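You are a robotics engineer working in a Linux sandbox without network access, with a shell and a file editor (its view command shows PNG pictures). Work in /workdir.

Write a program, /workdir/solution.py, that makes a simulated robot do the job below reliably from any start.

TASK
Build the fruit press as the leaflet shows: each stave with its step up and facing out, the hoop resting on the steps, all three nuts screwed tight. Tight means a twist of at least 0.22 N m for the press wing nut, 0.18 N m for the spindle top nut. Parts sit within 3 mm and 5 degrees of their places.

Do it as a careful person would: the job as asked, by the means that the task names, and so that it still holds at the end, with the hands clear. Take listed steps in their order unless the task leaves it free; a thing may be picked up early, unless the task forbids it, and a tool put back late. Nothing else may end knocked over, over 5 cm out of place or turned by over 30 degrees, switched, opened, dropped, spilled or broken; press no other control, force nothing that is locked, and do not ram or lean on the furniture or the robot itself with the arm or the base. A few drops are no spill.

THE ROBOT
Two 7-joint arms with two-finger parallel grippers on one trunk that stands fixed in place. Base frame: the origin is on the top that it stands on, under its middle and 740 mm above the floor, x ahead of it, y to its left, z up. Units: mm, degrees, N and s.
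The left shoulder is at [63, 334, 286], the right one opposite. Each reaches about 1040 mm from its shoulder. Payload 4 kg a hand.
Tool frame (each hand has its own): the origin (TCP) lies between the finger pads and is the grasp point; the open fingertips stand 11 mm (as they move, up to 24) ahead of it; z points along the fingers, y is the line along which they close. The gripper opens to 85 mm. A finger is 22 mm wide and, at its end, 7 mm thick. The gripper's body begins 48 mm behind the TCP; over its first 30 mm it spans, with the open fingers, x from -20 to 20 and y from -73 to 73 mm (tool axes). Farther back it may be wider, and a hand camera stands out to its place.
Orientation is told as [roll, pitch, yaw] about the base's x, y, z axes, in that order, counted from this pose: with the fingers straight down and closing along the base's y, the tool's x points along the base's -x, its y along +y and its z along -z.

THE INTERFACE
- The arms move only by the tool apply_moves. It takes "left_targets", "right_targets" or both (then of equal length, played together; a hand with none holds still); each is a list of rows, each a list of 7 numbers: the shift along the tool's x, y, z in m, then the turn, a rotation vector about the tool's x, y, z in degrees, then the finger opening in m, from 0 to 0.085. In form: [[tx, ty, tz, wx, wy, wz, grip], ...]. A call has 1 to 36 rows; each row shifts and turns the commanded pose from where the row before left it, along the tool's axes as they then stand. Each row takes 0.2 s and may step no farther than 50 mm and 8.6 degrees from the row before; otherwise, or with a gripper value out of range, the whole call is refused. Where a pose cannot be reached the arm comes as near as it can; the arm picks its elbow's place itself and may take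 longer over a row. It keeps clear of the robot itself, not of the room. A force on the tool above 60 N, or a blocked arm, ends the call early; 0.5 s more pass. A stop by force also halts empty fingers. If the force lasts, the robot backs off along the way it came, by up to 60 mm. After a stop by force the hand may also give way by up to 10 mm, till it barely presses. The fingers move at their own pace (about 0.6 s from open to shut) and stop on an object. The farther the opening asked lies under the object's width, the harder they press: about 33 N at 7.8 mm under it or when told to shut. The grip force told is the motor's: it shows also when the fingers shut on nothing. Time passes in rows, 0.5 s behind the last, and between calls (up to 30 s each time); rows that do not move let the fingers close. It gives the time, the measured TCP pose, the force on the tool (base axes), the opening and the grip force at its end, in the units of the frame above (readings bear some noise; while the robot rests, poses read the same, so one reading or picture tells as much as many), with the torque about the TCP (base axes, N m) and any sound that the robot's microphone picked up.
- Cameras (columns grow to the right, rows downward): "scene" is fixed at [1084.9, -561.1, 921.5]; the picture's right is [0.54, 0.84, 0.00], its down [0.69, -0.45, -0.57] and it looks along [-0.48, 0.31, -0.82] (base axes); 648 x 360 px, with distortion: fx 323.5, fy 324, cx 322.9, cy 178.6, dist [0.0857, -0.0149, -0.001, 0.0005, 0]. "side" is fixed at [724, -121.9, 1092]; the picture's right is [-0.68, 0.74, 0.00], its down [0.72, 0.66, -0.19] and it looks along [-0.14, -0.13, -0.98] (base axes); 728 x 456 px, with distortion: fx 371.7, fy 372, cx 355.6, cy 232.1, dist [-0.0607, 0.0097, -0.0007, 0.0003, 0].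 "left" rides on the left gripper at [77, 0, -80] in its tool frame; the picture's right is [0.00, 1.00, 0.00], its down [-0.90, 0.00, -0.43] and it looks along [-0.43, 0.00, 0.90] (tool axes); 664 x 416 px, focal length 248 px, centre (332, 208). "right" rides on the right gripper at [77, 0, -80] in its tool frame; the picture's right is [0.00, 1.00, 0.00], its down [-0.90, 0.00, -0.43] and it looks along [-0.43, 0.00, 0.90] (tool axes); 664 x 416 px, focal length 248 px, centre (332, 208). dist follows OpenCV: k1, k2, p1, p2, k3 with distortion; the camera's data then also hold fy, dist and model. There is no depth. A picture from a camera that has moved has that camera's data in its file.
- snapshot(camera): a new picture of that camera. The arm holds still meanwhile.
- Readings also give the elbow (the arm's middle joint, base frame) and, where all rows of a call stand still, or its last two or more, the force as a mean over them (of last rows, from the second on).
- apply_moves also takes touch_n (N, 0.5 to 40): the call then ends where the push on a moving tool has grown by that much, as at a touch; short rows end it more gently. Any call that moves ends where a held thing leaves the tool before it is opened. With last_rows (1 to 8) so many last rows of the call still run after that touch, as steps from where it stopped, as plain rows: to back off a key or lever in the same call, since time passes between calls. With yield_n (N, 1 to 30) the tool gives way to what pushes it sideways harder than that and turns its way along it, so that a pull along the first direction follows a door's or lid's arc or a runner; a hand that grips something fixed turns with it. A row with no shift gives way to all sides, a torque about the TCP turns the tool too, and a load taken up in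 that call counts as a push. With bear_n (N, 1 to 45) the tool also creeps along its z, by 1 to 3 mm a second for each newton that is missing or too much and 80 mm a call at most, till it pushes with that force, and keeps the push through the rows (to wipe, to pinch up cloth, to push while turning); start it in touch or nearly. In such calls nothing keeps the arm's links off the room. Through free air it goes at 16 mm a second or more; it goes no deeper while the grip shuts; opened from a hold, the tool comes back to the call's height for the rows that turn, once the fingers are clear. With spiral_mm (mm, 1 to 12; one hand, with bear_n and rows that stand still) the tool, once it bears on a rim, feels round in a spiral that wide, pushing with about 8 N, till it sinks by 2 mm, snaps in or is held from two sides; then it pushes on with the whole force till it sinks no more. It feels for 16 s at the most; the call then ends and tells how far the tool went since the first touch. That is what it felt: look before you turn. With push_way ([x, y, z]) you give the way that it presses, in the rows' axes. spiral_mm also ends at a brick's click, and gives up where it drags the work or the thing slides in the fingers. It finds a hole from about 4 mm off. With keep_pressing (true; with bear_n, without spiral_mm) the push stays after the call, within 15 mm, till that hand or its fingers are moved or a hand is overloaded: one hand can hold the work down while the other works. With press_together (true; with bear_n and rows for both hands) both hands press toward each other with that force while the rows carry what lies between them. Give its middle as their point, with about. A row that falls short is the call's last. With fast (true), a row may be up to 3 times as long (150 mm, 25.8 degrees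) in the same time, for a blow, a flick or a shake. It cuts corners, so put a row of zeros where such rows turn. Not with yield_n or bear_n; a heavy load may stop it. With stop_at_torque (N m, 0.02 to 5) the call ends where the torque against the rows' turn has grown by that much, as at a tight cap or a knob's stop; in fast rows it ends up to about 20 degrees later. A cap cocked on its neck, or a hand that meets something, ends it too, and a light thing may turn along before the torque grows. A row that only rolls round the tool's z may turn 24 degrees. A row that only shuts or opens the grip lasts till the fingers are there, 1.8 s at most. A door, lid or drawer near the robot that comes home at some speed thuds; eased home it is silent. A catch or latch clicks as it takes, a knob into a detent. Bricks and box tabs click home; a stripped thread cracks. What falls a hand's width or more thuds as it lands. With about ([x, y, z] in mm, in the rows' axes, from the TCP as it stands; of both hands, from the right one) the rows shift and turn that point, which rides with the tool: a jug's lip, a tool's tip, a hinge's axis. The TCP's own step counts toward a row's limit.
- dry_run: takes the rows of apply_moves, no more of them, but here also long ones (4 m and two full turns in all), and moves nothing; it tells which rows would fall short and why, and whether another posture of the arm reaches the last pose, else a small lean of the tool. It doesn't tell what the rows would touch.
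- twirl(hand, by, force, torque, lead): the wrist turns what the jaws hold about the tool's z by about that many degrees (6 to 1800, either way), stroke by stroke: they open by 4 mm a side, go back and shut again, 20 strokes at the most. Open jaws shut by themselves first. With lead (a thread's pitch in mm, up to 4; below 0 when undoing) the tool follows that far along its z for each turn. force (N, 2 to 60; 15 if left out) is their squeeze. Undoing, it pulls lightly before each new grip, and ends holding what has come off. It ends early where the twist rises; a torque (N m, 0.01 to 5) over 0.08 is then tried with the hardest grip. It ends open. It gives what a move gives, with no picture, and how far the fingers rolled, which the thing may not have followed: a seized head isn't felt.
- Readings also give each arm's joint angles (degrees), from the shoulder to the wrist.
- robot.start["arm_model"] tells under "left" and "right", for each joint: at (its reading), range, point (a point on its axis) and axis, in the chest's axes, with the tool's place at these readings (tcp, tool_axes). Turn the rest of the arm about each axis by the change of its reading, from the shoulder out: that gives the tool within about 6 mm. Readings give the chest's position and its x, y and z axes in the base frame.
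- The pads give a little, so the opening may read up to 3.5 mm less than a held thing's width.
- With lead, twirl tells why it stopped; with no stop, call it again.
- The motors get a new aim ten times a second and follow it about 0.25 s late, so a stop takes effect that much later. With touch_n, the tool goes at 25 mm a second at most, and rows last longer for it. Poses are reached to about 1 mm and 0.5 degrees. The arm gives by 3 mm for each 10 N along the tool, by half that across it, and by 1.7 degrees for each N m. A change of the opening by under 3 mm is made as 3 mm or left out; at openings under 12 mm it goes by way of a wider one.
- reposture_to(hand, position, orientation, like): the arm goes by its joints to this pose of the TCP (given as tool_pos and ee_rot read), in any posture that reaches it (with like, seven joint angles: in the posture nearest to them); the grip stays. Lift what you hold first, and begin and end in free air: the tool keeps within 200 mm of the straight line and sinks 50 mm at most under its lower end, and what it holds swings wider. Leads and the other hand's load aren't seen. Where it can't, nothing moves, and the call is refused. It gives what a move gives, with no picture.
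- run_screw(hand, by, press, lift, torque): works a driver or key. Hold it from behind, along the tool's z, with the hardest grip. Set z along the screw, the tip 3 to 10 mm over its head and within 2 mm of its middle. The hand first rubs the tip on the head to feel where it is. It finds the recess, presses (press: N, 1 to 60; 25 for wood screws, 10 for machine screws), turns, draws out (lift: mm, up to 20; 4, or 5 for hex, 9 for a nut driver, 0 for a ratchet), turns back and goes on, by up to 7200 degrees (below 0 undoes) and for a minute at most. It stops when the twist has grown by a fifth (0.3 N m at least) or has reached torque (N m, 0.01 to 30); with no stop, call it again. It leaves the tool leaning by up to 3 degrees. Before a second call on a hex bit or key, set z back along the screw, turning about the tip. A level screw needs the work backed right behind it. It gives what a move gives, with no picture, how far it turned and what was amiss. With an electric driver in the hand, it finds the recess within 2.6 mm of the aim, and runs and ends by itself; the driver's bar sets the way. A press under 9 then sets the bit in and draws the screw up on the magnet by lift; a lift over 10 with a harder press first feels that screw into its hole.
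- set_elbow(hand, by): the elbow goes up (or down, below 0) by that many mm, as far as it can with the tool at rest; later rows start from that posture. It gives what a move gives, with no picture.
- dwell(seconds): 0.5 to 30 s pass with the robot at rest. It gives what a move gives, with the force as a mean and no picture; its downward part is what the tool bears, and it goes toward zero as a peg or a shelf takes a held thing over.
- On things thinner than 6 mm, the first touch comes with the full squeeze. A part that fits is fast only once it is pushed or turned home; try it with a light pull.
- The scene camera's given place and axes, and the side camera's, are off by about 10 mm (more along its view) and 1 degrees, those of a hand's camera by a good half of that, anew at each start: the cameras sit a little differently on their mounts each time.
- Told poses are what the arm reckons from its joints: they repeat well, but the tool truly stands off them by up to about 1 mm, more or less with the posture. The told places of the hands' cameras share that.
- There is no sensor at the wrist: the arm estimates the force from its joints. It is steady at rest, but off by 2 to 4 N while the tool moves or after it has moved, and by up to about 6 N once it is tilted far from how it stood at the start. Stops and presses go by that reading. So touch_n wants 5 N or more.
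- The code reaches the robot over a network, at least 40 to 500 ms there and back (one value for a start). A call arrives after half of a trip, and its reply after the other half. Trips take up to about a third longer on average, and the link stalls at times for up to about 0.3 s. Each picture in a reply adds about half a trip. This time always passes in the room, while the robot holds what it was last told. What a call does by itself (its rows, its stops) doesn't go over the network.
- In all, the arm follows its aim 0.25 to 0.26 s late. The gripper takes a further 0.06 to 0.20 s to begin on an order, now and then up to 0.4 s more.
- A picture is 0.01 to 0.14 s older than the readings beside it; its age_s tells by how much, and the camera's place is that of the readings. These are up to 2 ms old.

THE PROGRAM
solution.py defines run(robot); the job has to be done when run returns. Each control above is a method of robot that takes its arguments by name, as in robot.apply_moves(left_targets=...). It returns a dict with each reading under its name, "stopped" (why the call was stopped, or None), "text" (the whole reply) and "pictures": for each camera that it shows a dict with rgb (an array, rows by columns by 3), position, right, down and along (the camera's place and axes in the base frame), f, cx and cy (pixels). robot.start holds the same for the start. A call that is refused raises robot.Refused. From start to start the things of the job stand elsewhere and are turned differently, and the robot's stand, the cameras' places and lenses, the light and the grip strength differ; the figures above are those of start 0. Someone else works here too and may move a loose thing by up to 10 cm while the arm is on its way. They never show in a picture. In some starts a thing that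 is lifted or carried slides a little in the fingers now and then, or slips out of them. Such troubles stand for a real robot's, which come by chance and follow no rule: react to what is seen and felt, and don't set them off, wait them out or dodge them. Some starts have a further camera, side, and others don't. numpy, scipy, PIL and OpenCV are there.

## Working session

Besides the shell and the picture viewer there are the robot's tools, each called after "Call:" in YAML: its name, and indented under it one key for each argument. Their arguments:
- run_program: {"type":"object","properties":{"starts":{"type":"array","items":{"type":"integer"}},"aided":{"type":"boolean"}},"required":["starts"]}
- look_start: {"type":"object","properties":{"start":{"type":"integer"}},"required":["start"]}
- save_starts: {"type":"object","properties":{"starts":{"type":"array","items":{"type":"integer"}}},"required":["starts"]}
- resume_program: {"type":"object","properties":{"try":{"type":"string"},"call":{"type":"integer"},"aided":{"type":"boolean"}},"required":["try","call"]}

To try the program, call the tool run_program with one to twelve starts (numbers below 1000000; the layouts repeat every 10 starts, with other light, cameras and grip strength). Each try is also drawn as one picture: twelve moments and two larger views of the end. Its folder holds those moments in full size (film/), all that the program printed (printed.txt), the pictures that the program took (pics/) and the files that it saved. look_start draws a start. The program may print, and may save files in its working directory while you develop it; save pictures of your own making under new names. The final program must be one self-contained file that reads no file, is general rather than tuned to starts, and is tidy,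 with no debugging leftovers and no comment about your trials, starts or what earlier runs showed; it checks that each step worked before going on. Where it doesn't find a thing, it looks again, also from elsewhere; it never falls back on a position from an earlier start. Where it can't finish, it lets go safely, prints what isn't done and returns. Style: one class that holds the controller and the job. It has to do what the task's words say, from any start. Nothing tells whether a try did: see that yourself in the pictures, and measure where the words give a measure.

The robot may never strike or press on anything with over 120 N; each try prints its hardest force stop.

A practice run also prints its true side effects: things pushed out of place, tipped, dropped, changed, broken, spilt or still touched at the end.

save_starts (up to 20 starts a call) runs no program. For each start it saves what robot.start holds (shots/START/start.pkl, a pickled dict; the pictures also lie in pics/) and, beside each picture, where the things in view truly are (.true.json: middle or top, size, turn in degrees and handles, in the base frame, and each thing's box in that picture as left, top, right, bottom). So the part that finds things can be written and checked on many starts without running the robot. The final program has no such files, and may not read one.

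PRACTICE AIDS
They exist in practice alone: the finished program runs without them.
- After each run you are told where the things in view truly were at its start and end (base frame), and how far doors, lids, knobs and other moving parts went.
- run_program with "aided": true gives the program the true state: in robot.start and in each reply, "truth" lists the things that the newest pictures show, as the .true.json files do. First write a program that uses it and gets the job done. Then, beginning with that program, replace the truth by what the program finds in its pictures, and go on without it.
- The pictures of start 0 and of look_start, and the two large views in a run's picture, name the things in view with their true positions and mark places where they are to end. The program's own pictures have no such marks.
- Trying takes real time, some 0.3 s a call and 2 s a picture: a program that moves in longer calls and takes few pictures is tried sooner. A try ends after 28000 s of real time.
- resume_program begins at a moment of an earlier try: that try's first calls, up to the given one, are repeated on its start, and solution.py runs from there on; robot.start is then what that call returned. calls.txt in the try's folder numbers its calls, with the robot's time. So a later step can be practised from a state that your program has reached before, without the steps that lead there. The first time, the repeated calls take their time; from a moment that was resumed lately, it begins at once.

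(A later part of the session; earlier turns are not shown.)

```bash
cd /workdir && cat src/a_geometry.py src/b_parts.py
```

```text
"""Builds the fruit press: ring, staves, hoop, plunger, beam, wing nuts, turning bar, top nut.

Units are mm, degrees and N. Poses are 4 x 4 matrices in the robot's base frame.
"""
from itertools import product
from types import SimpleNamespace as Record

import cv2
import numpy as np
from scipy import ndimage
from scipy.optimize import linear_sum_assignment
from scipy.spatial import ConvexHull
from scipy.spatial.transform import Rotation

X, Y, Z = np.eye(3)


# ---------------------------------------------------------------- poses

def unit(v):
    v = np.asarray(v, float)
    return v / np.maximum(np.linalg.norm(v, axis=-1, keepdims=True), 1e-12)


def shift(x=0.0, y=0.0, z=0.0):
    T = np.eye(4)
    T[:3, 3] = x, y, z
    return T


def turn(axis, angle=1.0):
    """Turn by the rotation vector axis * angle."""
    T = np.eye(4)
    T[:3, :3] = cv2.Rodrigues(np.radians(np.asarray(axis, float) * angle))[0]
    return T


def frame(origin, z, x):
    """Pose at origin with this z axis, and its x axis as near to x as can be."""
    T = shift(*origin)
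    z = unit(z)
    y = unit(np.cross(z, x))
    T[:3, :3] = np.stack([np.cross(y, z), y, z], axis=1)
    return T


def inverse(T):
    return np.linalg.inv(T)


def place(T, points):
    return np.asarray(points, float) @ T[:3, :3].T + T[:3, 3]


def place_balls(poses, balls):
    """The balls (rows of centre and radius) as they lie at each of these poses."""
    centres = balls[:, :3] @ poses[:, :3, :3].transpose(0, 2, 1) + poses[:, None, :3, 3]
    return np.dstack([centres, np.broadcast_to(balls[:, 3], centres.shape[:2])])


def about(point, T):
    """The turn T, made about a point."""
    return shift(*point) @ T @ shift(*-np.asarray(point, float))


def rotation_vector(R):
    return Rotation.from_matrix(R[:3, :3]).as_rotvec(degrees=True)


def heading(angle):
    return np.array([np.cos(np.radians(angle)), np.sin(np.radians(angle)), 0.0])


def bearing(v):
    return float(np.degrees(np.arctan2(v[1], v[0])))


def angle_between(a, b):
    return float(np.degrees(np.arccos(np.clip(unit(a) @ unit(b), -1, 1))))


def distance(a, b):
    return float(np.linalg.norm(np.asarray(a, float) - b))


def swing(a, b):
    """The rotation vector that takes direction a to b."""
    return unit(np.cross(a, b)) * angle_between(a, b)


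def lifted(T, height):
    return shift(z=height) @ T


def blend(A, B, stride=40.0, angle=8.0, long_way=False):
    """Poses after A up to B: z leans over the short way, while the pose rolls about it."""
    lean = swing(A[:3, 2], B[:3, 2])
    roll = bearing((turn(lean) @ A)[:3, :3].T @ B[:3, 0])
    if long_way:
        roll -= np.copysign(360, roll)
    count = int(max(distance(A[:3, 3], B[:3, 3]) / stride, np.hypot(np.linalg.norm(lean), roll) / angle)) + 1
    shares = np.arange(1, count + 1)[:, None] / count
    leans, rolls = (Rotation.from_rotvec(shares * v, degrees=True).as_matrix() for v in (lean, roll * Z))
    poses = np.tile(np.eye(4), (count, 1, 1))
    poses[:, :3, :3] = leans @ A[:3, :3] @ rolls
    poses[:, :3, 3] = A[:3, 3] + shares * (B[:3, 3] - A[:3, 3])
    return poses


def through(start, poses, **steps):
    """The way from start through these poses, in small steps."""
    return np.concatenate([blend(A, B, **steps) for A, B in zip([start, *poses], poses)])


def apart(A, B):
    """Distance and angle between two poses."""
    return distance(A[:3, 3], B[:3, 3]), float(np.linalg.norm(rotation_vector(inverse(A) @ B)))


def both_ways(*values):
    return sorted({*values, *(-v for v in values)})


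def spun(step, end=360):
    return [turn(Z, a) for a in range(0, end, step)]


def attitudes(step, rolls):
    """Turns that point z every way, with each of these rolls about it."""
    return [turn(Z, slew) @ turn(X, lean) @ roll for lean in range(0, 181, step) for roll in rolls
            for slew in np.linspace(0, 360, max(1, round(360 * np.sin(np.radians(lean)) / step)), endpoint=False)]


def grid(radius, step, heights=(0,)):
    ticks = np.arange(-(radius // step), radius // step + 1) * step
    return np.array([p for p in product(ticks, ticks, heights) if np.hypot(*p[:2]) <= radius], float)


def outside(outline, points):
    """How far the points lie outside the convex hull of the outline's points, seen from above."""
    sides = ConvexHull(outline[:, :2]).equations
    return (points[..., :2] @ sides[:, :2].T + sides[:, 2]).max(axis=-1)


# ---------------------------------------------------------------- shapes
#
# A shape holds what a camera can see of a thing and what a hand can bump into:
#   edges   rows of point, direction and the normals of the two faces that meet there
#   cones   rows of two axis points and two radii, whose outlines depend on the view
#   solids  convex pieces, each an array of corner points

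def shape(edges=(), cones=(), solids=()):
    return Record(edges=np.reshape(edges, (-1, 4, 3)), cones=np.reshape(cones, (-1, 8)),
                  solids=[np.asarray(s, float) for s in solids], hulls=None)


def join(*shapes):
    return shape(np.concatenate([s.edges for s in shapes]), np.concatenate([s.cones for s in shapes]),
                 [solid for s in shapes for solid in s.solids])


def moved(s, T):
    edges = s.edges @ T[:3, :3].T
    edges[:, 0] += T[:3, 3]
    cones = np.c_[place(T, s.cones[:, :3]), place(T, s.cones[:, 3:6]), s.cones[:, 6:]]
    return shape(edges, cones, [place(T, solid) for solid in s.solids])


def bulk(s):
    """The shape without anything to match in a picture."""
    return shape(solids=s.solids)


def cropped(s, centre, radius):
    """The shape with only those edges and outlines that lie near the centre."""
    edges, cones = (np.linalg.norm(points - centre, axis=1) < radius for points in (s.edges[:, 0], s.cones[:, 3:6]))
    return shape(s.edges[edges], s.cones[cones], s.solids)


def corners(s, T=np.eye(4)):
    return place(T, np.concatenate(s.solids))


def grounded(s, T, height=0.0):
    """The pose, raised or lowered till the shape's lowest point is at this height."""
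    return lifted(T, height - corners(s, T)[:, 2].min())


def line(a, b, n1, n2, step):
    a, b = np.asarray(a, float), np.asarray(b, float)
    count = max(1, round(distance(a, b) / step))
    return [(a + (b - a) * (i + 0.5) / count, unit(b - a), n1, n2) for i in range(count)]


def rectangle(width, depth, x=0.0, y=0.0):
    return np.array([(-1, -1), (1, -1), (1, 1), (-1, 1)]) * (width / 2, depth / 2) + (x, y)


def circle(radius, count=24, x=0.0, y=0.0):
    angles = np.linspace(0, 2 * np.pi, count, endpoint=False)
    return np.c_[x + radius * np.cos(angles), y + radius * np.sin(angles)]


def rim(outline, z, face=1, hole=False, step=3.0):
    """Edges round an anticlockwise outline on a face that looks up (1) or down (-1)."""
    edges = []
    for a, b in zip(outline, np.roll(outline, -1, axis=0)):
        side = unit([b[1] - a[1], a[0] - b[0], 0])
        edges += line([*a, z], [*b, z], face * Z, face * Z if hole else side, step)
    return shape(edges)


def tier(outline, z):
    return np.c_[outline, np.full(len(outline), z)]


def polytope(*tiers, step=3.0):
    """The convex hull of these sets of points, with its sharp edges."""
    points = np.vstack(tiers)
    hull, edges = ConvexHull(points), []
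    for face, (triangle, neighbours) in enumerate(zip(hull.simplices, hull.neighbors)):
        for far_corner, neighbour in enumerate(neighbours):
            n1, n2 = hull.equations[[face, neighbour], :3]
            if face < neighbour and n1 @ n2 < 0.9:
                edges += line(*points[np.delete(triangle, far_corner)], n1, n2, step)
    return shape(edges, solids=[points])


def prism(outline, z0, z1, step=3.0):
    return polytope(tier(outline, z0), tier(outline, z1), step=step)


def box(width, depth, z0, z1, x=0.0, y=0.0, step=3.0):
    return prism(rectangle(width, depth, x, y), z0, z1, step)


def rod(r0, r1, z0, z1, ends=(1, -1), step=3.0):
    """A cylinder or cone on the z axis, with rims at the named ends (1 top, -1 foot)."""
    solid = [(*p, z) for r, z in ((r0, z0), (r1, z1)) for p in circle(r, 12 if r0 < 20 else 24)]
    body = shape(cones=[0, 0, z0, 0, 0, z1, r0, r1], solids=[solid])
    rims = [rim(circle(r, max(16, int(6.3 * r / step))), z, face, step=99)
            for r, z, face in ((r1, z1, 1), (r0, z0, -1)) if face in ends]
    return join(body, *rims)


def tube(inner, outer, z0, z1, step=3.0):
    count = int(6.3 * outer / step)
    sector = [(*(r * heading(a)[:2]), z) for r in (inner + 0.4, outer) for a in (-7.5, 7.5) for z in (z0, z1)]
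    body = shape(cones=[0, 0, z0, 0, 0, z1, outer, outer],
                 solids=[place(turn(Z, a), sector) for a in range(0, 360, 15)])
    return join(body, *[rim(circle(r, count), z, face, hole=r == inner, step=99)
                        for r in (inner, outer) for z, face in ((z1, 1), (z0, -1))])


def hulls(s):
    """Face planes, bounding boxes and bounding spheres of a shape's solids."""
    if s.hulls is None:
        faces = [np.unique(ConvexHull(solid).equations.round(4), axis=0) for solid in s.solids]
        most = max(len(f) for f in faces)
        centres = np.array([solid.mean(axis=0) for solid in s.solids])
        lows, highs = (np.array([end(solid, axis=0) for solid in s.solids]) for end in (np.min, np.max))
        s.hulls = Record(
            planes=np.array([np.vstack([f] + [f[:1]] * (most - len(f))) for f in faces]), centres=centres,
            lows=lows, highs=highs, low=lows.min(axis=0), high=highs.max(axis=0),
            radii=np.array([np.linalg.norm(solid - c, axis=1).max() for solid, c in zip(s.solids, centres)]))
    return s.hulls


def hidden(s, T, eye, points):
    """Which points the shape at pose T hides from the eye."""
    h, back = hulls(s), inverse(T)
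    eye, points = place(back, eye), place(back, points)
    rays = points - eye
    along = np.clip((h.centres - eye) @ rays.T / (rays ** 2).sum(axis=1), 0, 1)
    gaps = np.linalg.norm(eye + along[..., None] * rays - h.centres[:, None], axis=2)
    solid, ray = np.nonzero(gaps < h.radii[:, None])
    planes = h.planes[solid]
    start = planes[..., :3] @ eye + planes[..., 3] + 0.3
    slope = np.einsum("nfk,nk->nf", planes[..., :3], rays[ray])
    slope[slope == 0] = 1e-9
    cut = -start / slope
    enter = np.where(slope < 0, cut, 0).max(axis=1, initial=0)
    leave = np.where(slope > 0, cut, 1).min(axis=1, initial=1)
    result = np.zeros(len(points), bool)
    result[ray[enter < leave]] = True
    return result


def gaps_to(s, T, balls, enough):
    """For each set of balls (rows of centre and radius), its distance to the shape at pose T."""
    h = hulls(s)
    result = np.full(len(balls), float(enough))
    centres = place(inverse(T), balls[..., :3])
    outside = np.maximum(h.low - centres, centres - h.high).max(axis=-1)
    which, ball = np.nonzero(outside - balls[..., 3] < enough)
    centres, radii = centres[which, ball], balls[which, ball, 3]
    for planes, low, high in zip(h.planes, h.lows, h.highs):
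        rough = np.linalg.norm(np.maximum(np.maximum(low - centres, centres - high), 0), axis=1)
        near = rough - radii < enough
        if near.any():
            depth = (centres[near] @ planes[:, :3].T + planes[:, 3]).max(axis=1)
            np.minimum.at(result, which[near], np.where(depth > 0, np.maximum(depth, rough[near]), depth) - radii[near])
    return result


def visible_edges(s, T, eye, others=(), most=1500):
    """Points and directions, in the shape's frame, of the edges and outlines that the eye sees."""
    local = place(inverse(T), eye)
    facing = (np.einsum("nfk,nk->nf", s.edges[:, 2:], unit(local - s.edges[:, 0])) > 0.03).any(axis=1)
    points, ways = [s.edges[facing, 0]], [s.edges[facing, 1]]
    for cone in s.cones:
        a, b, ra, rb = cone[:3], cone[3:6], cone[6], cone[7]
        axis, length = unit(b - a), distance(a, b)
        height = (local - a) @ axis
        out = local - a - height * axis
        cos = (ra + (rb - ra) * height / length) / max(np.linalg.norm(out), 1e-6)
        if abs(cos) < 0.97:
            count = max(2, int(length / 2.5))
            for side in (1, -1):
                radial = cos * unit(out) + side * np.sqrt(1 - cos ** 2) * np.cross(axis, unit(out))
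                way = b - a + (rb - ra) * radial
                points.append(a + ra * radial + np.outer((np.arange(count) + 0.5) / count, way))
                ways.append(np.tile(unit(way), (count, 1)))
    points, ways = np.concatenate(points), np.concatenate(ways)
    some = np.linspace(0, len(points) - 1, min(most, len(points))).astype(int)
    points, ways = points[some], ways[some]
    for other, pose in [(s, T), *others]:
        keep = ~hidden(other, pose, eye, place(T, points))
        points, ways = points[keep], ways[keep]
    return points, ways



# ---------------------------------------------------------------- the shapes of the things
#
# Each part's frame has z up as it stands in the finished press, with the origin in its foot.
# The base's x runs from post to post and its spout points along -y.

MAT_TOP, BLOCK_TOP, RAIL_TOP, PAN_FLOOR = 8.0, 18.0, 20.0, 30.0
POST_X, POST_SHOULDER, POST_TOP = 82.0, 170.0, 203.0
RING_HEIGHT, SLOT_RADIUS = 17.0, 50.0
STAVE_HEIGHT, STAVE_STEP = 102.0, 88.0
HOOP_HEIGHT, BAR_HEIGHT = 26.0, 12.0
BEAM_HEIGHT, SQUARE_FOOT, SQUARE_TOP, SPINDLE_TOP = 16.0, 60.5, 71.0, 86.5
THREAD_PITCH = 1.25

# The ring's slots in the order of filling, those away from the spout first. A stave's step looks along its -y.
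SLOTS = [turn(Z, angle + 90) @ shift(y=-SLOT_RADIUS) for angle in (18, 90, 162, 54, 126, 198, 270, 342, 234, 306)]
RACK_SLOTS = [shift(x, y, MAT_TOP) for x in range(-104, 105, 52) for y in (-35, 35)]
RACK_REST = shift(0, 107, 53.6)


def base_shape():
    def oval(a, b):
        points = circle(1, 72)
        return points * (a, b) / (np.abs(points) ** 5).sum(axis=1, keepdims=True) ** 0.2

    outer, inner, top = oval(111.5, 82), oval(106.5, 77), 37.9
    edges = join(prism(outer, 22, top, step=5), rim(inner, top, hole=True, step=5)).edges
    at_spout = (np.abs(edges[:, 0, 0]) < 12) & (edges[:, 0, 1] < 0)
    walls = [[(*p, z) for p in (*outer[[i - 3, i]], *inner[[i - 3, i]]) for z in (0, top)] for i in range(0, 72, 3)]
    floor = [(*p, z) for p in inner[::3] for z in (0, PAN_FLOOR)]
    post = join(rod(7.9, 7.9, PAN_FLOOR, 167, ends=(1,)), rod(3.9, 3.9, 167, 199, ends=()),
                rod(3.9, 2, 199, POST_TOP, ends=()))
    return join(shape(edges[~at_spout], solids=[*walls, floor]), box(20, 22, 24, top - 2, y=-92.5),
                moved(post, shift(POST_X)), moved(post, shift(-POST_X)))


def ring_shape():
    slot = rim(rectangle(24, 12), RING_HEIGHT, hole=True)
    ear = join(box(37.3, 26, 0, 10, x=76.65), rim(circle(8.9, 20, POST_X), 10, hole=True))
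    return join(tube(40, 63, 0, RING_HEIGHT), ear, moved(ear, turn(Z, 180)), *[moved(slot, T) for T in SLOTS])


def stave_shape():
    plank, tongue = rectangle(24, 12), rectangle(24, 6, y=3)
    s = join(polytope(tier(rectangle(21, 9), 0), tier(plank, 2.5), tier(plank, STAVE_STEP), step=2),
             polytope(tier(tongue, STAVE_STEP), tier(tongue, 98), tier(rectangle(19.6, 1.6, y=3), STAVE_HEIGHT), step=2))
    seam = np.isclose(s.edges[:, 0, 2], STAVE_STEP) & (s.edges[:, 0, 1] > 0.1)
    return shape(s.edges[~seam], solids=s.solids)


def plunger_shape():
    return join(rod(39.4, 39.4, 0, 15.6), rod(12.3, 12.3, 15.6, 89, ends=()), rod(12.35, 12.35, 89, 92))


def beam_shape():
    holes = [rim(circle(4.5, 16, x), BEAM_HEIGHT, hole=True) for x in (POST_X, -POST_X)]
    spindle = join(rod(8.1, 8.1, -42.5, 0, ends=(-1,)), rod(13.2, 13.2, BEAM_HEIGHT, 24.2),
                   rod(8.1, 8.1, 24.2, 55.3, ends=()), rod(9.5, 9.5, 55.3, SQUARE_FOOT, step=2),
                   box(10, 10, SQUARE_FOOT, SQUARE_TOP, step=2), rod(3.1, 3.1, SQUARE_TOP, 82.5, ends=()),
                   rod(3.1, 1.5, 82.5, SPINDLE_TOP, ends=()))
    return join(box(195.5, 28, 0, BEAM_HEIGHT), *holes, spindle)


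def bar_shape():
    arm = join(rod(3, 3, 14, 39, ends=()), rod(5.85, 5.85, 39, 62, ends=(-1,)), rod(5.85, 3.35, 62, 65, ends=(1,)))
    holes = [rim(rectangle(11.2, 11.2), z, face, hole=True, step=2) for z, face in ((BAR_HEIGHT, 1), (0, -1))]
    return join(box(27.6, 27.6, 0, BAR_HEIGHT, step=2), *holes,
                *[moved(arm, shift(z=BAR_HEIGHT / 2) @ turn(Y, a)) for a in (90, -90)])


def bore(height):
    return join(*[rim(circle(3.8, 16), z, face, hole=True) for z, face in ((height, 1), (0, -1))])


def wing_nut_shape():
    outline = [(7.2, 3.3), (12.5, 4), (20.9, 15.3), (19.2, 20.8), (13.6, 21.7), (7.2, 11)]
    wing = moved(prism(outline, -1.85, 1.85, step=1.5), turn(X, 90))
    return join(rod(8.8, 8.8, 0, 11, step=1.5), bore(11), wing, moved(wing, turn(Z, 180)))


def top_nut_shape():
    return join(rod(13.4, 13.4, 4.4, 16.6, step=1.5), rod(8, 8, 0, 4.4, ends=(-1,), step=1.5), bore(16.6))


def rack_shape():
    """The rack's frame lies on the table amid its ten slots."""
    rails = [box(248, 22, MAT_TOP, RAIL_TOP, y=y, step=6) for y in (35, -35)]
    pegs = [moved(rod(3.2, 3.2, MAT_TOP, 17, ends=(1,)), shift(x, -110)) for x in (110, -110)]
    rests = [box(12, 41, MAT_TOP, 58, x=x, y=107, step=6) for x in (58, -58)]
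    return join(box(270, 280, 0, MAT_TOP, y=-5, step=6), *rails, *pegs, *rests, box(24, 24, MAT_TOP, BLOCK_TOP, y=-110))


def leaflet_shape():
    """A board that leans back toward +y on a wedge."""
    board = moved(box(442, 3, 0, 306, y=1.5, step=8), turn(X, -30))
    return join(board, shape(solids=[np.vstack([board.solids[0], board.solids[0] * (1, 1, 0)])]))


def stand_shape(arms):
    """The robot's camera mast and the pedestals of its arms."""
    pedestals = [moved(rod(58, 58, 0, arm.points[1, 2] + 50), shift(*arm.points[0, :2])) for arm in arms]
    return bulk(join(rod(46, 46, 0, 52), rod(32, 32, 52, 210), rod(22, 22, 210, 1100), *pedestals))
```

```bash
cd /workdir && cat src/c_vision.py harness.py tool.py
```

```text
# ---------------------------------------------------------------- pictures
#
# A view holds a picture, its camera's pose (x right, y down, z along the view),
# its lens, and a mask of the pixels that the robot's own fingers leave free.

# The share of a shape's edges that has to show: of a thing that is expected there, of one that is sought,
# and to end the search.
SEEN, FOUND, CLEAR = 0.25, 0.33, 0.45


def make_view(picture, mount=np.eye(4), table=None):
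    rgb = picture["rgb"]
    told = frame(picture["position"], picture["along"], picture["right"])
    lab = cv2.cvtColor(rgb.astype(np.float32) / 255, cv2.COLOR_RGB2Lab)
    return Record(rgb=rgb, lab=cv2.GaussianBlur(lab, (0, 0), 0.6), told=told, pose=told @ mount,
                  focal=np.array([picture["f"], picture.get("fy", picture["f"])]),
                  centre=np.array([picture["cx"], picture["cy"]]) - 0.5,
                  dist=np.asarray(picture.get("dist", np.zeros(5)), float),
                  free=np.ones(rgb.shape[:2], np.uint8), slopes={}, table=table)


def project(view, points):
    local = place(inverse(view.pose), points)
    flat = local[..., :2] / np.maximum(local[..., 2:], 1.0)
    if view.dist.any():
        r2 = np.minimum((flat ** 2).sum(axis=-1, keepdims=True), 2.0)
        flat = flat * (1 + view.dist[0] * r2 + view.dist[1] * r2 ** 2)
    return np.where(local[..., 2:] > 1, flat * view.focal + view.centre, -1e4)


def sample(image, pixels, smooth=cv2.INTER_LINEAR):
    """The image at these pixels, zero outside."""
    flat = pixels.reshape(-1, 2).astype(np.float32)
    padded = np.zeros((len(flat) // 1024 + 1, 1024, 2), np.float32)
    padded.reshape(-1, 2)[:len(flat)] = np.clip(flat, -100, 5000)
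    values = cv2.remap(image, padded, None, smooth)
    return values.reshape(-1, *image.shape[2:])[:len(flat)].reshape(pixels.shape[:-1] + image.shape[2:])


def in_sight(view, pixels, border=3):
    size = np.array(view.free.shape[::-1])
    inside = ((pixels > border) & (pixels < size - 1 - border)).all(axis=-1)
    return inside & (sample(view.free, pixels, cv2.INTER_NEAREST) > 0)


def edge_pixels(view, points, ways):
    """Pixels of edge points, and the normals of the edges there."""
    pixels = project(view, points)
    along = unit(project(view, points + 0.2 * ways) - pixels)
    return pixels, np.stack([-along[..., 1], along[..., 0]], axis=-1)


def find_edges(view, pixels, normals, reach):
    """Offset along each normal to the likeliest edge within reach pixels, and its contrast."""
    steps = np.arange(-2 * np.ceil(reach) - 3, 2 * np.ceil(reach) + 4) / 2
    along = np.stack([normals[:, 1], -normals[:, 0]], axis=1)
    scan = pixels[:, None] + steps[:, None] * normals[:, None]
    profile = sum(sample(view.lab, scan + k * along[:, None], cv2.INTER_CUBIC) for k in (-1, 0, 1)) / 3
    slope = np.linalg.norm(profile[:, 2:] - profile[:, :-2], axis=2)
    before, middle, after = slope[:, :-2], slope[:, 1:-1], slope[:, 2:]
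    steps = steps[2:-2]
    peak = (middle >= before) & (middle > after) & in_sight(view, scan[:, 2:-2])
    merit = np.where(peak, np.sqrt(middle) * np.exp(-(steps / reach) ** 2), 0)
    best = np.arange(len(pixels)), merit.argmax(axis=1)
    a, b, c = before[best], middle[best], after[best]
    offset = steps[best[1]] + 0.25 * np.clip((c - a) / np.maximum(2 * b - a - c, 1e-6), -1, 1)
    return offset, np.where(merit[best] > 0, b, 0)


def fit(s, T, views, spread, reaches=(8, 5, 3, 2, 1.5, 1.5), others=(), axes=None):
    """Move the shape from pose T till its edges lie on those in the views.

    spread is how far the pose may be off, along and about the axes of the pose `axes`
    (by default the shape's own); 0 holds that freedom fixed. The result has the pose, the
    share of its edge points that found an edge (less for a shape that others mostly hide), and their number.
    """
    spread = np.asarray(spread, float)
    axes = T if axes is None else axes
    grip = inverse(axes) @ T
    x = np.zeros(6)

    def pose(x):
        return axes @ shift(*x[:3] * spread[:3]) @ turn(x[3:] * spread[3:]) @ grip

    for reach in reaches:
        now, slopes, offsets, contrasts = pose(x), [], [], []
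        nudged = [pose(x + 1e-3 * e) for e in np.eye(6)]
        for view in views:
            points, ways = visible_edges(s, now, view.pose[:3, 3], others)
            pixels, normals = edge_pixels(view, place(now, points), ways @ now[:3, :3].T)
            seen = in_sight(view, pixels)
            points, pixels, normals = points[seen], pixels[seen], normals[seen]
            offset, contrast = find_edges(view, pixels, normals, reach)
            slopes.append(np.stack([((project(view, place(n, points)) - pixels) * normals).sum(axis=1) / 1e-3
                                    for n in nudged], axis=1))
            offsets.append(offset)
            contrasts.append(contrast)
        slope, offset, contrast = map(np.concatenate, (slopes, offsets, contrasts))
        count = len(offset)
        if count < 8:
            return Record(pose=T, share=0.0, count=count)
        trust = contrast ** 2 / (contrast ** 2 + 3.0 ** 2)
        step = np.zeros(6)
        for scale in (0.6, 0.4, 0.3, 0.3):
            weight = trust / (1 + ((offset - slope @ step) / (scale * reach)) ** 2) ** 2
            normal = slope.T * weight @ slope + np.eye(6)
            step = np.linalg.solve(normal, slope.T @ (weight * offset) - x)
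        x = x + step
        hits = np.sum(trust * np.exp(-((offset - slope @ step) / 0.8) ** 2))
    unhidden = sum(in_sight(view, project(view, place(now, visible_edges(s, now, view.pose[:3, 3])[0]))).sum()
                   for view in views if others)
    return Record(pose=pose(x), share=float(hits / max(count, 0.45 * unhidden, 40)), count=count)


def slope_map(view, blur):
    """Per pixel, the products of the colour slopes, scaled so that a clear edge counts 1."""
    if blur not in view.slopes:
        gx, gy = (cv2.Sobel(view.lab, cv2.CV_32F, *d, scale=0.125) for d in ((1, 0), (0, 1)))
        xx, xy, yy = ((a * b).sum(axis=2) for a, b in ((gx, gx), (gx, gy), (gy, gy)))
        products = np.dstack([xx - yy, 2 * xy]) * (view.free / (xx + yy + 3.0 ** 2))[..., None]
        view.slopes[blur] = cv2.GaussianBlur(products.astype(np.float32), (0, 0), blur) * np.float32(1 + 0.6 * blur)
    return view.slopes[blur]


def in_the_way(others, views, centre, radius):
    """Those of the shapes and poses that may hide a ball from these views."""
    sight = np.concatenate([np.linspace((*centre, radius), (*view.pose[:3, 3], 0), 30) for view in views])
    return [(s, T) for s, T in others if gaps_to(s, T, sight[None], 8)[0] < 8]


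def sweep(s, poses, shifts, views, blur, others=()):
    """Score each pose at each shift by how well the shape's edges run along those in the views."""
    scores = np.zeros((len(poses), len(shifts)))
    for i, T in enumerate(poses):
        total = 1e-6
        for view in views:
            points, ways = visible_edges(s, T, view.pose[:3, 3], others, most=130)
            points = place(T, points)
            _, n = edge_pixels(view, points, ways @ T[:3, :3].T)
            pixels = project(view, points + shifts[:, None])
            doubled = np.c_[n[:, 0] ** 2 - n[:, 1] ** 2, 2 * n[:, 0] * n[:, 1]]
            scores[i] += (sample(slope_map(view, blur), pixels) * doubled).sum(axis=(1, 2))
            total = total + in_sight(view, pixels).sum(axis=1) + 20
        scores[i] /= total
    return scores


def likeliest(fits):
    return max(fits, key=lambda result: result.share)


def search(s, poses, shifts, views, blur, spread, others=(), keep=6, axes=None):
    """The best fit from among the best of these poses and shifts."""
    middle, size = (hulls(s).low + hulls(s).high) / 2, distance(hulls(s).low, hulls(s).high) / 2
    others = in_the_way(others, views, place(poses[0], middle), size + np.abs(shifts).max())
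    scores = sweep(s, poses, shifts, views, blur, others)
    results = []
    for i in np.argsort(-scores.max(axis=1))[:keep]:
        T = shift(*shifts[scores[i].argmax()]) @ poses[i]
        pivot = shift(*place(T, middle)) if axes is None else axes
        results.append(fit(s, T, views, spread, (2.5 * blur, 1.7 * blur, 3, 2, 1.5), others, pivot))
    return likeliest(results)


# A colour is told by the limits of log(red / green), log(green / blue) and log(brightness),
# each less that of the table top in the same camera.
COLOURS = {
    "red": ((0.3, 3), (-0.5, 0.25), (-3, 1)),
    "oak": ((0.07, 0.45), (0.16, 0.55), (-1.7, 0.3)),
    "brass": ((-0.3, 0.45), (0.52, 4), (-2, 1)),
    "blue": ((-0.5, -0.1), (-0.45, -0.1), (-1.2, 0.3)),
    "iron": ((-0.24, 0), (-0.28, -0.03), (-2.5, -0.45)),
    "black": ((-0.6, 0.05), (-0.6, 0.05), (-5, -0.75)),
    "white": ((-0.25, -0.06), (-0.25, -0.06), (-0.3, 1))}


def shades(rgb):
    return np.log(rgb + np.float32(4)) @ np.array([(1, 0, 1 / 3), (-1, 1, 1 / 3), (0, -1, 1 / 3)], np.float32)


def table_shade(views):
    """The shade of the table top, which is most of what is bright in front of the robot."""
    pixels = [project(view, grid(330, 15) + 330 * X) for view in views]
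    seen = np.concatenate([shades(sample(view.rgb, p))[in_sight(view, p)] for view, p in zip(views, pixels)])
    return np.median(seen[seen[:, 2] > np.median(seen[:, 2]) - 0.15], axis=0)


def colour_map(view, colour):
    """For each pixel, from 0 to 1, whether it has this colour."""
    low, high = np.array(COLOURS[colour], np.float32).T
    shade = shades(cv2.GaussianBlur(view.rgb, (0, 0), 0.7)) - view.table
    return np.clip(np.minimum(shade - low, high - shade).min(axis=2) / 0.06 + 0.5, 0, 1)


def altered(view, **changes):
    return Record(**{**vars(view), "slopes": {}, **changes})


def favouring(view, colour):
    """The view, with the edges that touch this colour counting most in a sweep."""
    near = cv2.dilate(cv2.blur(colour_map(view, colour), (3, 3)), np.ones((7, 7)))
    return altered(view, free=view.free * (0.25 + 0.75 * near))


def uncovered(view, solids):
    """The view's free pixels, less those that these solids cover."""
    free = view.free.copy()
    for solid in solids:
        pixels = project(view, solid)
        pixels = pixels[pixels[:, 0] > -1e4]
        if len(pixels) > 2:
            cv2.fillConvexPoly(free, cv2.convexHull(np.int32(np.round(pixels))), 0)
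    return cv2.erode(free, np.ones((3, 3)))


def sightings(thing, views, area, heights, known):
    """Points in the area where the views agree on the thing's colour, which no known thing accounts for."""
    step = max(thing.girth / 5, np.ptp(area[:, :2], axis=0).max() / 260)
    plane = np.dstack(np.meshgrid(*[np.arange(v.min(), v.max(), step) for v in area.T[:2]], 0))
    width = 2 * round(thing.girth / step) + 1
    disc = cv2.GaussianBlur(np.pad(cv2.getStructuringElement(cv2.MORPH_ELLIPSE, (width, width)), 2) * 1.0, (0, 0), 1)
    colours = [colour_map(view, thing.colour) for view in views]
    solids = [(place(t.pose, solid), t.colour == thing.colour) for t in known for solid in t.shape.solids]
    layers = []
    for z in heights:
        covers = [solid if alike else np.maximum(solid, (-1e4, -1e4, z)) for solid, alike in solids
                  if alike or solid[:, 2].max() > z + 3]
        sums = np.zeros((*plane.shape[:2], 3))
        for view, colour in zip(views, colours):
            free = uncovered(view, covers)
            seen = sample(np.dstack([colour * free, free]), project(view, plane + z * Z))
            seen = cv2.filter2D(seen, -1, disc / disc.sum(), borderType=cv2.BORDER_CONSTANT)
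            sums += np.dstack([seen, np.sqrt(np.maximum(seen[..., 0] * seen[..., 1], 0))])
        agreed = (sums[..., 2] / (sums[..., 1] + 0.3)) ** 2
        around = cv2.blur(agreed, (3 * width, 3 * width), borderType=cv2.BORDER_REPLICATE)
        layers.append(agreed - around if thing.tumbles else agreed)
    merit, best = np.max(layers, axis=0) * (outside(area, plane) < 0), np.argmax(layers, axis=0)
    peaks = np.argwhere((merit == ndimage.maximum_filter(merit, width)) & (merit > max(0.02, 0.12 * merit.max())))
    return [plane[i, j] + heights[best[i, j]] * Z for i, j in sorted(peaks, key=lambda peak: -merit[tuple(peak)])]


def match(thing, s, point, turns, views, others):
    """The best fit of the thing's shape s, in one of these turns, with the middle of its colour near the point."""
    views = [view for view in views if in_sight(view, project(view, point + grid(thing.girth, thing.girth))).any()]
    poses = [shift(*point) @ R @ shift(*-thing.middle) for R in turns]
    if not views:
        return Record(pose=poses[0], share=0.0, count=0)
    pixel = np.median([distance(view.pose[:3, 3], point) / view.focal[0] for view in views])
    doubt = max(0.4 * thing.girth, thing.slack) + 4 * pixel + 3
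    blur = int(np.clip(round(max(doubt / 7, thing.radius / 20) / pixel), 2, 4))
    step = 1.6 * blur * pixel
    if thing.tumbles:
        shifts, spread = grid(doubt, step, both_ways(0, max(1.5 * step, 0.3 * thing.girth))), (4, 4, 4, 8, 8, 8)
    else:
        poses, shifts, spread = [lifted(T, -T[2, 3]) for T in poses], grid(thing.girth, step), (9, 9, 0, 0, 0, 4)
    best = search(s, poses, shifts, [favouring(view, thing.colour) for view in views], blur, spread, others)
    rivals = [fit(s, best.pose @ T, views, spread, (3, 2, 1.5), others, shift(*point)) for T in thing.lookalikes]
    best = likeliest([best, *rivals])
    if thing.tumbles:
        core = np.array([[(*place(best.pose, solid.mean(axis=0)), 0) for solid in s.solids]])
        depth = -min([core[0, :, 2].min(), *(gaps_to(other, T, core, 1)[0] for other, T in others)])
        skin = place_balls(best.pose[None], outline_balls(s))
        afloat = min([skin[0, :, 2].min(), *(gaps_to(other, T, skin, 30)[0] for other, T in others)])
        best.share *= np.clip(1 - max(depth, (afloat - 4 * pixel) / 2) / 12, 0.4, 1)
    return best


# ---------------------------------------------------------------- dev harness
import json, pickle, time, os, sys, builtins, warnings, traceback, resource
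warnings.simplefilter("ignore")
np.set_printoptions(precision=1, suppress=True, linewidth=200)
LIMIT=4200; T0=time.time(); LOG=open('log.txt','w')
def print(*a,**k):
    k.pop('flush',None); builtins.print(*a,file=LOG,flush=True,**k)
    if os.getcwd().startswith('/tmp/fake') or str(a[0]).startswith(('Setback','Giving','Not in','The ','Leaving','Looking','CRASH')): builtins.print(*a,**k)
def show(T): return 'None' if T is None else f'{np.round(T[:3,3],1).tolist()} rpy {np.round(Rotation.from_matrix(T[:3,:3]).as_euler("xyz",degrees=True),1).tolist()}'
def delta(A,B): return f'{np.round((B-A)[:3,3],1).tolist()} {np.round(rotation_vector(B@inverse(A)),1).tolist()}'
fit0,match0,search0=fit,match,search
def fit(s,T,views,spread,*a,**k):
    r=fit0(s,T,views,spread,*a,**k); f=sys._getframe(1); who=f.f_code.co_name
    if who in('refit','align','check_hold','examine'):
        t=f.f_locals.get('thing') or f.f_locals.get('part')
        print(f'      {who} {t.name} {r.share:.2f} n{r.count} by {delta(T,r.pose)}')
        if who=='refit' and t.name=='stave' and sys._getframe(2).f_code.co_name=='fetch':
            print(f'        facing margin {r.share-fit0(s,r.pose@turn(Z,180),views,spread,*a,**k).share:.2f}')
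    return r
def search(s,poses,*a,**k):
    r=search0(s,poses,*a,**k); f=sys._getframe(1)
    if f.f_code.co_name=='check_hold':
        b=f.f_locals['best']; T=f.f_locals['tool']
        if r.share>b.share+.04: print(f'      slid? {r.share:.2f} in tool {delta(inverse(T)@f.f_locals["part"].pose,inverse(T)@r.pose)}')
    return r
def match(thing,s,point,turns,views,others):
    t=time.time(); r=match0(thing,s,point,turns,views,others)
    print(f'      match {thing.name} near {np.round(point).astype(int).tolist()} {len(turns)}t {r.share:.2f} n{r.count} {show(r.pose)} {time.time()-t:.1f}s'); return r
class Dev(FruitPress):
    n = 0; nv = 0
    def call(self, control, **k):
        self.n += 1
        if time.time()-T0>LIMIT: raise TimeoutError
        try: r = super().call(control, **k)
        except RuntimeError as e: self.n -= 1; print('REFUSED',control,e); raise
        if control != 'snapshot':
            extra = [l for l in r['text'].split('\n') if l and not l.startswith(('left_', 'right_', 'clock', 'chest')) and 'joints allow' not in l and not l.startswith(('hardest','stops so'))]
            o = {a: (len(b) if 'targets' in a else b) for a, b in k.items() if a not in ('like','hand','position','orientation')}
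            R = self.reading; f=sys._getframe(1); who=[]
            while f and len(who)<2:
                if f.f_code.co_name not in('play','slide','call','<genexpr>','swing_above_goal'): who.append(f.f_code.co_name)
                f=f.f_back
            print(f"#{self.n} t{r.get('clock')} {self.hand[0]} {who[1]}.{who[0]}", *o.values(), 'at', R('tool_pos'), R('ee_rot'), 'F', R('wrist_force'), 'Tz', R('ft_torque')[2], 'gap', R('finger_gap'), R('finger_force'), 'J', R('joint angles').round().astype(int), *(['\n      >>', extra] if extra else []))
        else:
            c = k['camera']; P = r['pictures'][c]; name = f'v{self.nv:03d}'; self.nv += 1
            cv2.imwrite(name + '.png', P['rgb'][:, :, ::-1])
            d = {k: (v.tolist() if hasattr(v, 'tolist') else v) for k, v in P.items() if k != 'rgb'}
            d['state'] = {k: v for k, v in self.readings.items() if k.startswith(('left_', 'right_'))}
            d['truth'] = r.get('truth'); d['hand'] = c; d['mount'] = self.mounts[c].tolist(); d['table']=np.asarray(self.tables.get(c,np.zeros(3))).tolist()
            d['things'] = [(t.name, t.pose.tolist()) for t in self.things if t.pose is not None]
            json.dump(d, open(name + '.json', 'w'))
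            print(f'#{self.n} snap {name}')
        return r
    def plan(self,part):
        t=time.time(); m=super().plan(part); g=m.grip
        print(f'PLAN {part.name} {m.hand} final {m.final} score {m.score:.1f} w{g.width}{"R"*g.rough} grip {show(g.pose@DOWN)} tilt {angle_between((m.source@g.pose)[:3,2],-Z):.0f}->{angle_between((m.target@g.pose)[:3,2],-Z):.0f} to {show(m.target)} {time.time()-t:.1f}s'); return m
    def examine(self,part,lead,again=True):
        r=super().examine(part,lead,again); print('EXAMINED',part.name,r,show(part.pose)); return r
    def find_parts(self,views):
        super().find_parts(views); print('WORLD',*[f'\n   {t.name} {show(t.pose)}' for t in self.things[1:] if t.name!='stave'])
    def lower(self,berth):
        n=self.n; r=super().lower(berth); print('LOWERED',self.held.name,r,'calls',self.n-n,delta(self.base.pose@berth,self.held.pose)); return r
    def press(self,goal,height):
        r=super().press(goal,height); T=self.tool()
        print(f'   PRESSED {self.held.name} to {r:.1f} off aim',np.round(T[:3,:3].T@(T-self.aim)[:3,3],1),'grip',show(inverse(self.held.grip.pose)@inverse(self.held.in_hand))); return r
    def land(self,berth):
        n=self.n; r=super().land(berth); print('LANDED',self.held.name,r,'calls',self.n-n,delta(self.base.pose@berth,self.held.pose)); return r
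    def misplaced(self,part):
        r=super().misplaced(part)
        if r[0]<10: print('   off seat',part.name,np.array(r))
        return r
    def install(self,part):
        self.save(part); super().install(part)
    def advance(self,part):
        self.save(part,False); super().advance(part)
    KEYS=('pose','berth','seat','leads','sure','tight')
    def save(self,part,loud=True):
        I=lambda t:None if t is None else [i for i,x in enumerate(self.things) if x is t][0]
        pickle.dump(dict(things=[({k:vars(t)[k] for k in self.KEYS if k in vars(t)},I(t.carrier)) for t in self.things],part=I(part),**{k:vars(self)[k] for k in ('aims','openings','hand','mounts','tables','n')}),open(f'at{self.n}.pkl','wb'))
        if loud: print(f'==== {part.name}: call {self.n}, t{self.readings["clock"]}, real {time.time()-T0:.0f} s, cpu {time.process_time():.0f} s, {resource.getrusage(resource.RUSAGE_SELF).ru_maxrss>>10} MB')
    def restore(self,run,n):
        d=pickle.load(open(f'/workdir/runs/{run}/at{n}.pkl','rb'))
        for t,(v,c) in zip(self.things,d.pop('things')): vars(t).update(v); t.carrier=None if c is None else self.things[c]
        part=self.things[d.pop('part')]; vars(self).update(d); return part
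def run(robot):
    d=Dev(robot)
    try: job(d)
    except Exception: print('CRASH',traceback.format_exc())
    print('==== end',d.readings['clock'],f'real {time.time()-T0:.0f} cpu {time.process_time():.0f}')
def job(d): d.build()
"""offline helpers for the logged pictures"""
import sys, json, os, types, numpy as np, cv2, glob
S=types.ModuleType('S'); exec(compile(''.join(open(f).read() for f in sorted(glob.glob('/workdir/src/[a-y]_*.py'))),'src','exec'),S.__dict__)
globals().update({k:v for k,v in vars(S).items() if not k.startswith('__')})
np.set_printoptions(precision=1,suppress=True,linewidth=200)
def show(T): return 'None' if T is None else f'{np.round(T[:3,3],1).tolist()} rpy {np.round(Rotation.from_matrix(T[:3,:3]).as_euler("xyz",degrees=True),1).tolist()}'
def delta(A,B): return f'{np.round((B-A)[:3,3],1).tolist()} {np.round(rotation_vector(B@inverse(A)),1).tolist()}'
_f=make_fixtures(); TH={t.name:t for t in [*_f,make_ring(),make_stave(_f[1],RACK_SLOTS[0]),make_hoop(),make_plunger(),make_beam(_f[1]),make_wing_nut(82),make_bar(),make_top_nut()]}
def rd(run,start): return f'/workdir/runs/{run:03d}_start{start}'
def load(run,start,n):
    p=f'{rd(run,start)}/v{n:03d}'; d=json.load(open(p+'.json')); d['rgb']=np.ascontiguousarray(cv2.imread(p+'.png')[:,:,::-1])
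    v=make_view(d,np.array(d['mount']),np.array(d['table'],np.float32)); v.state=d['state']; v.hand=d['hand']; v.gap=d['state'][v.hand+'_finger_gap']; mask_fingers(v,v.gap)
    v.things=[(n,np.array(T)) for n,T in d['things'] if n!='robot']; v.tool=v.told@inverse(CAMERA); return v
def draw(v,items=None,centre=None,half=None,zoom=3,gain=1.0):
    items=[(TH[n].shape,T) for n,T in v.things] if items is None else items
    H,W=v.rgb.shape[:2]; x0,y0,x1,y1=0,0,W,H
    if centre is not None:
        c=project(v,np.array(centre,float)) if len(centre)==3 else np.array(centre); hx,hy=(half,half) if np.isscalar(half) else half
        x0,y0=int(np.clip(c[0]-hx,0,W-2*hx)),int(np.clip(c[1]-hy,0,H-2*hy)); x1,y1=x0+2*hx,y0+2*hy
    im=cv2.resize(np.clip(v.rgb[y0:y1,x0:x1,::-1]*gain,0,255).astype(np.uint8),None,fx=zoom,fy=zoom,interpolation=cv2.INTER_CUBIC)
    for i,(s,T) in enumerate(items):
        P,_=visible_edges(s,T,v.pose[:3,3],[o for j,o in enumerate(items) if j!=i] if len(items)>3 else ()); px=project(v,place(T,P))
        for p in px[in_sight(v,px)] if len(px) else (): cv2.circle(im,tuple(np.int32((p+.5-(x0,y0))*zoom)),1 if zoom>1.5 else 0,[(0,255,0),(255,0,255),(255,255,0)][i%3 if len(items)<4 else 0],-1)
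    return im
def sheet(ims,cols,name='/tmp/o.png'):
    h,w=max(i.shape[0] for i in ims),max(i.shape[1] for i in ims); rows=-(-len(ims)//cols); o=np.zeros((rows*h,cols*w,3),np.uint8)
    for k,i in enumerate(ims): o[k//cols*h:k//cols*h+i.shape[0],k%cols*w:k%cols*w+i.shape[1]]=i
    cv2.imwrite(name,o)
def held(v,name): return min((T for n,T in v.things if n==name),key=lambda T:distance(middle_of(TH[name],T),v.tool[:3,3]))
import re
def episodes(run,start,name):
    """per hold: picture numbers of the check_holds, and the log lines"""
    out=[]; cur=None; last=None
    for l in open(rd(run,start)+'/log.txt'):
        if l.startswith('PLAN'):
            cur=Record(name=' '.join(l.split()[1:3]).replace(' right','').replace(' left',''),plan=l,views=[],lines=[]); out.append(cur)
        m=re.search(r'snap v(\d+)',l)
        if m: last=int(m.group(1))
        if cur:
            cur.lines.append(l)
            if 'check_hold' in l and l.startswith('      '): cur.views.append(last)
    return [e for e in out if e.name==name and e.views]
def tool_of(line):
    a=[np.array(x.split(),float) for x in re.findall(r'\[([-\d. ]+)\]',line.split(' at ')[1])[:2]]
    return shift(*a[0])@turn(Z,a[1][2])@turn(Y,a[1][1])@turn(X,a[1][0])@DOWN
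```

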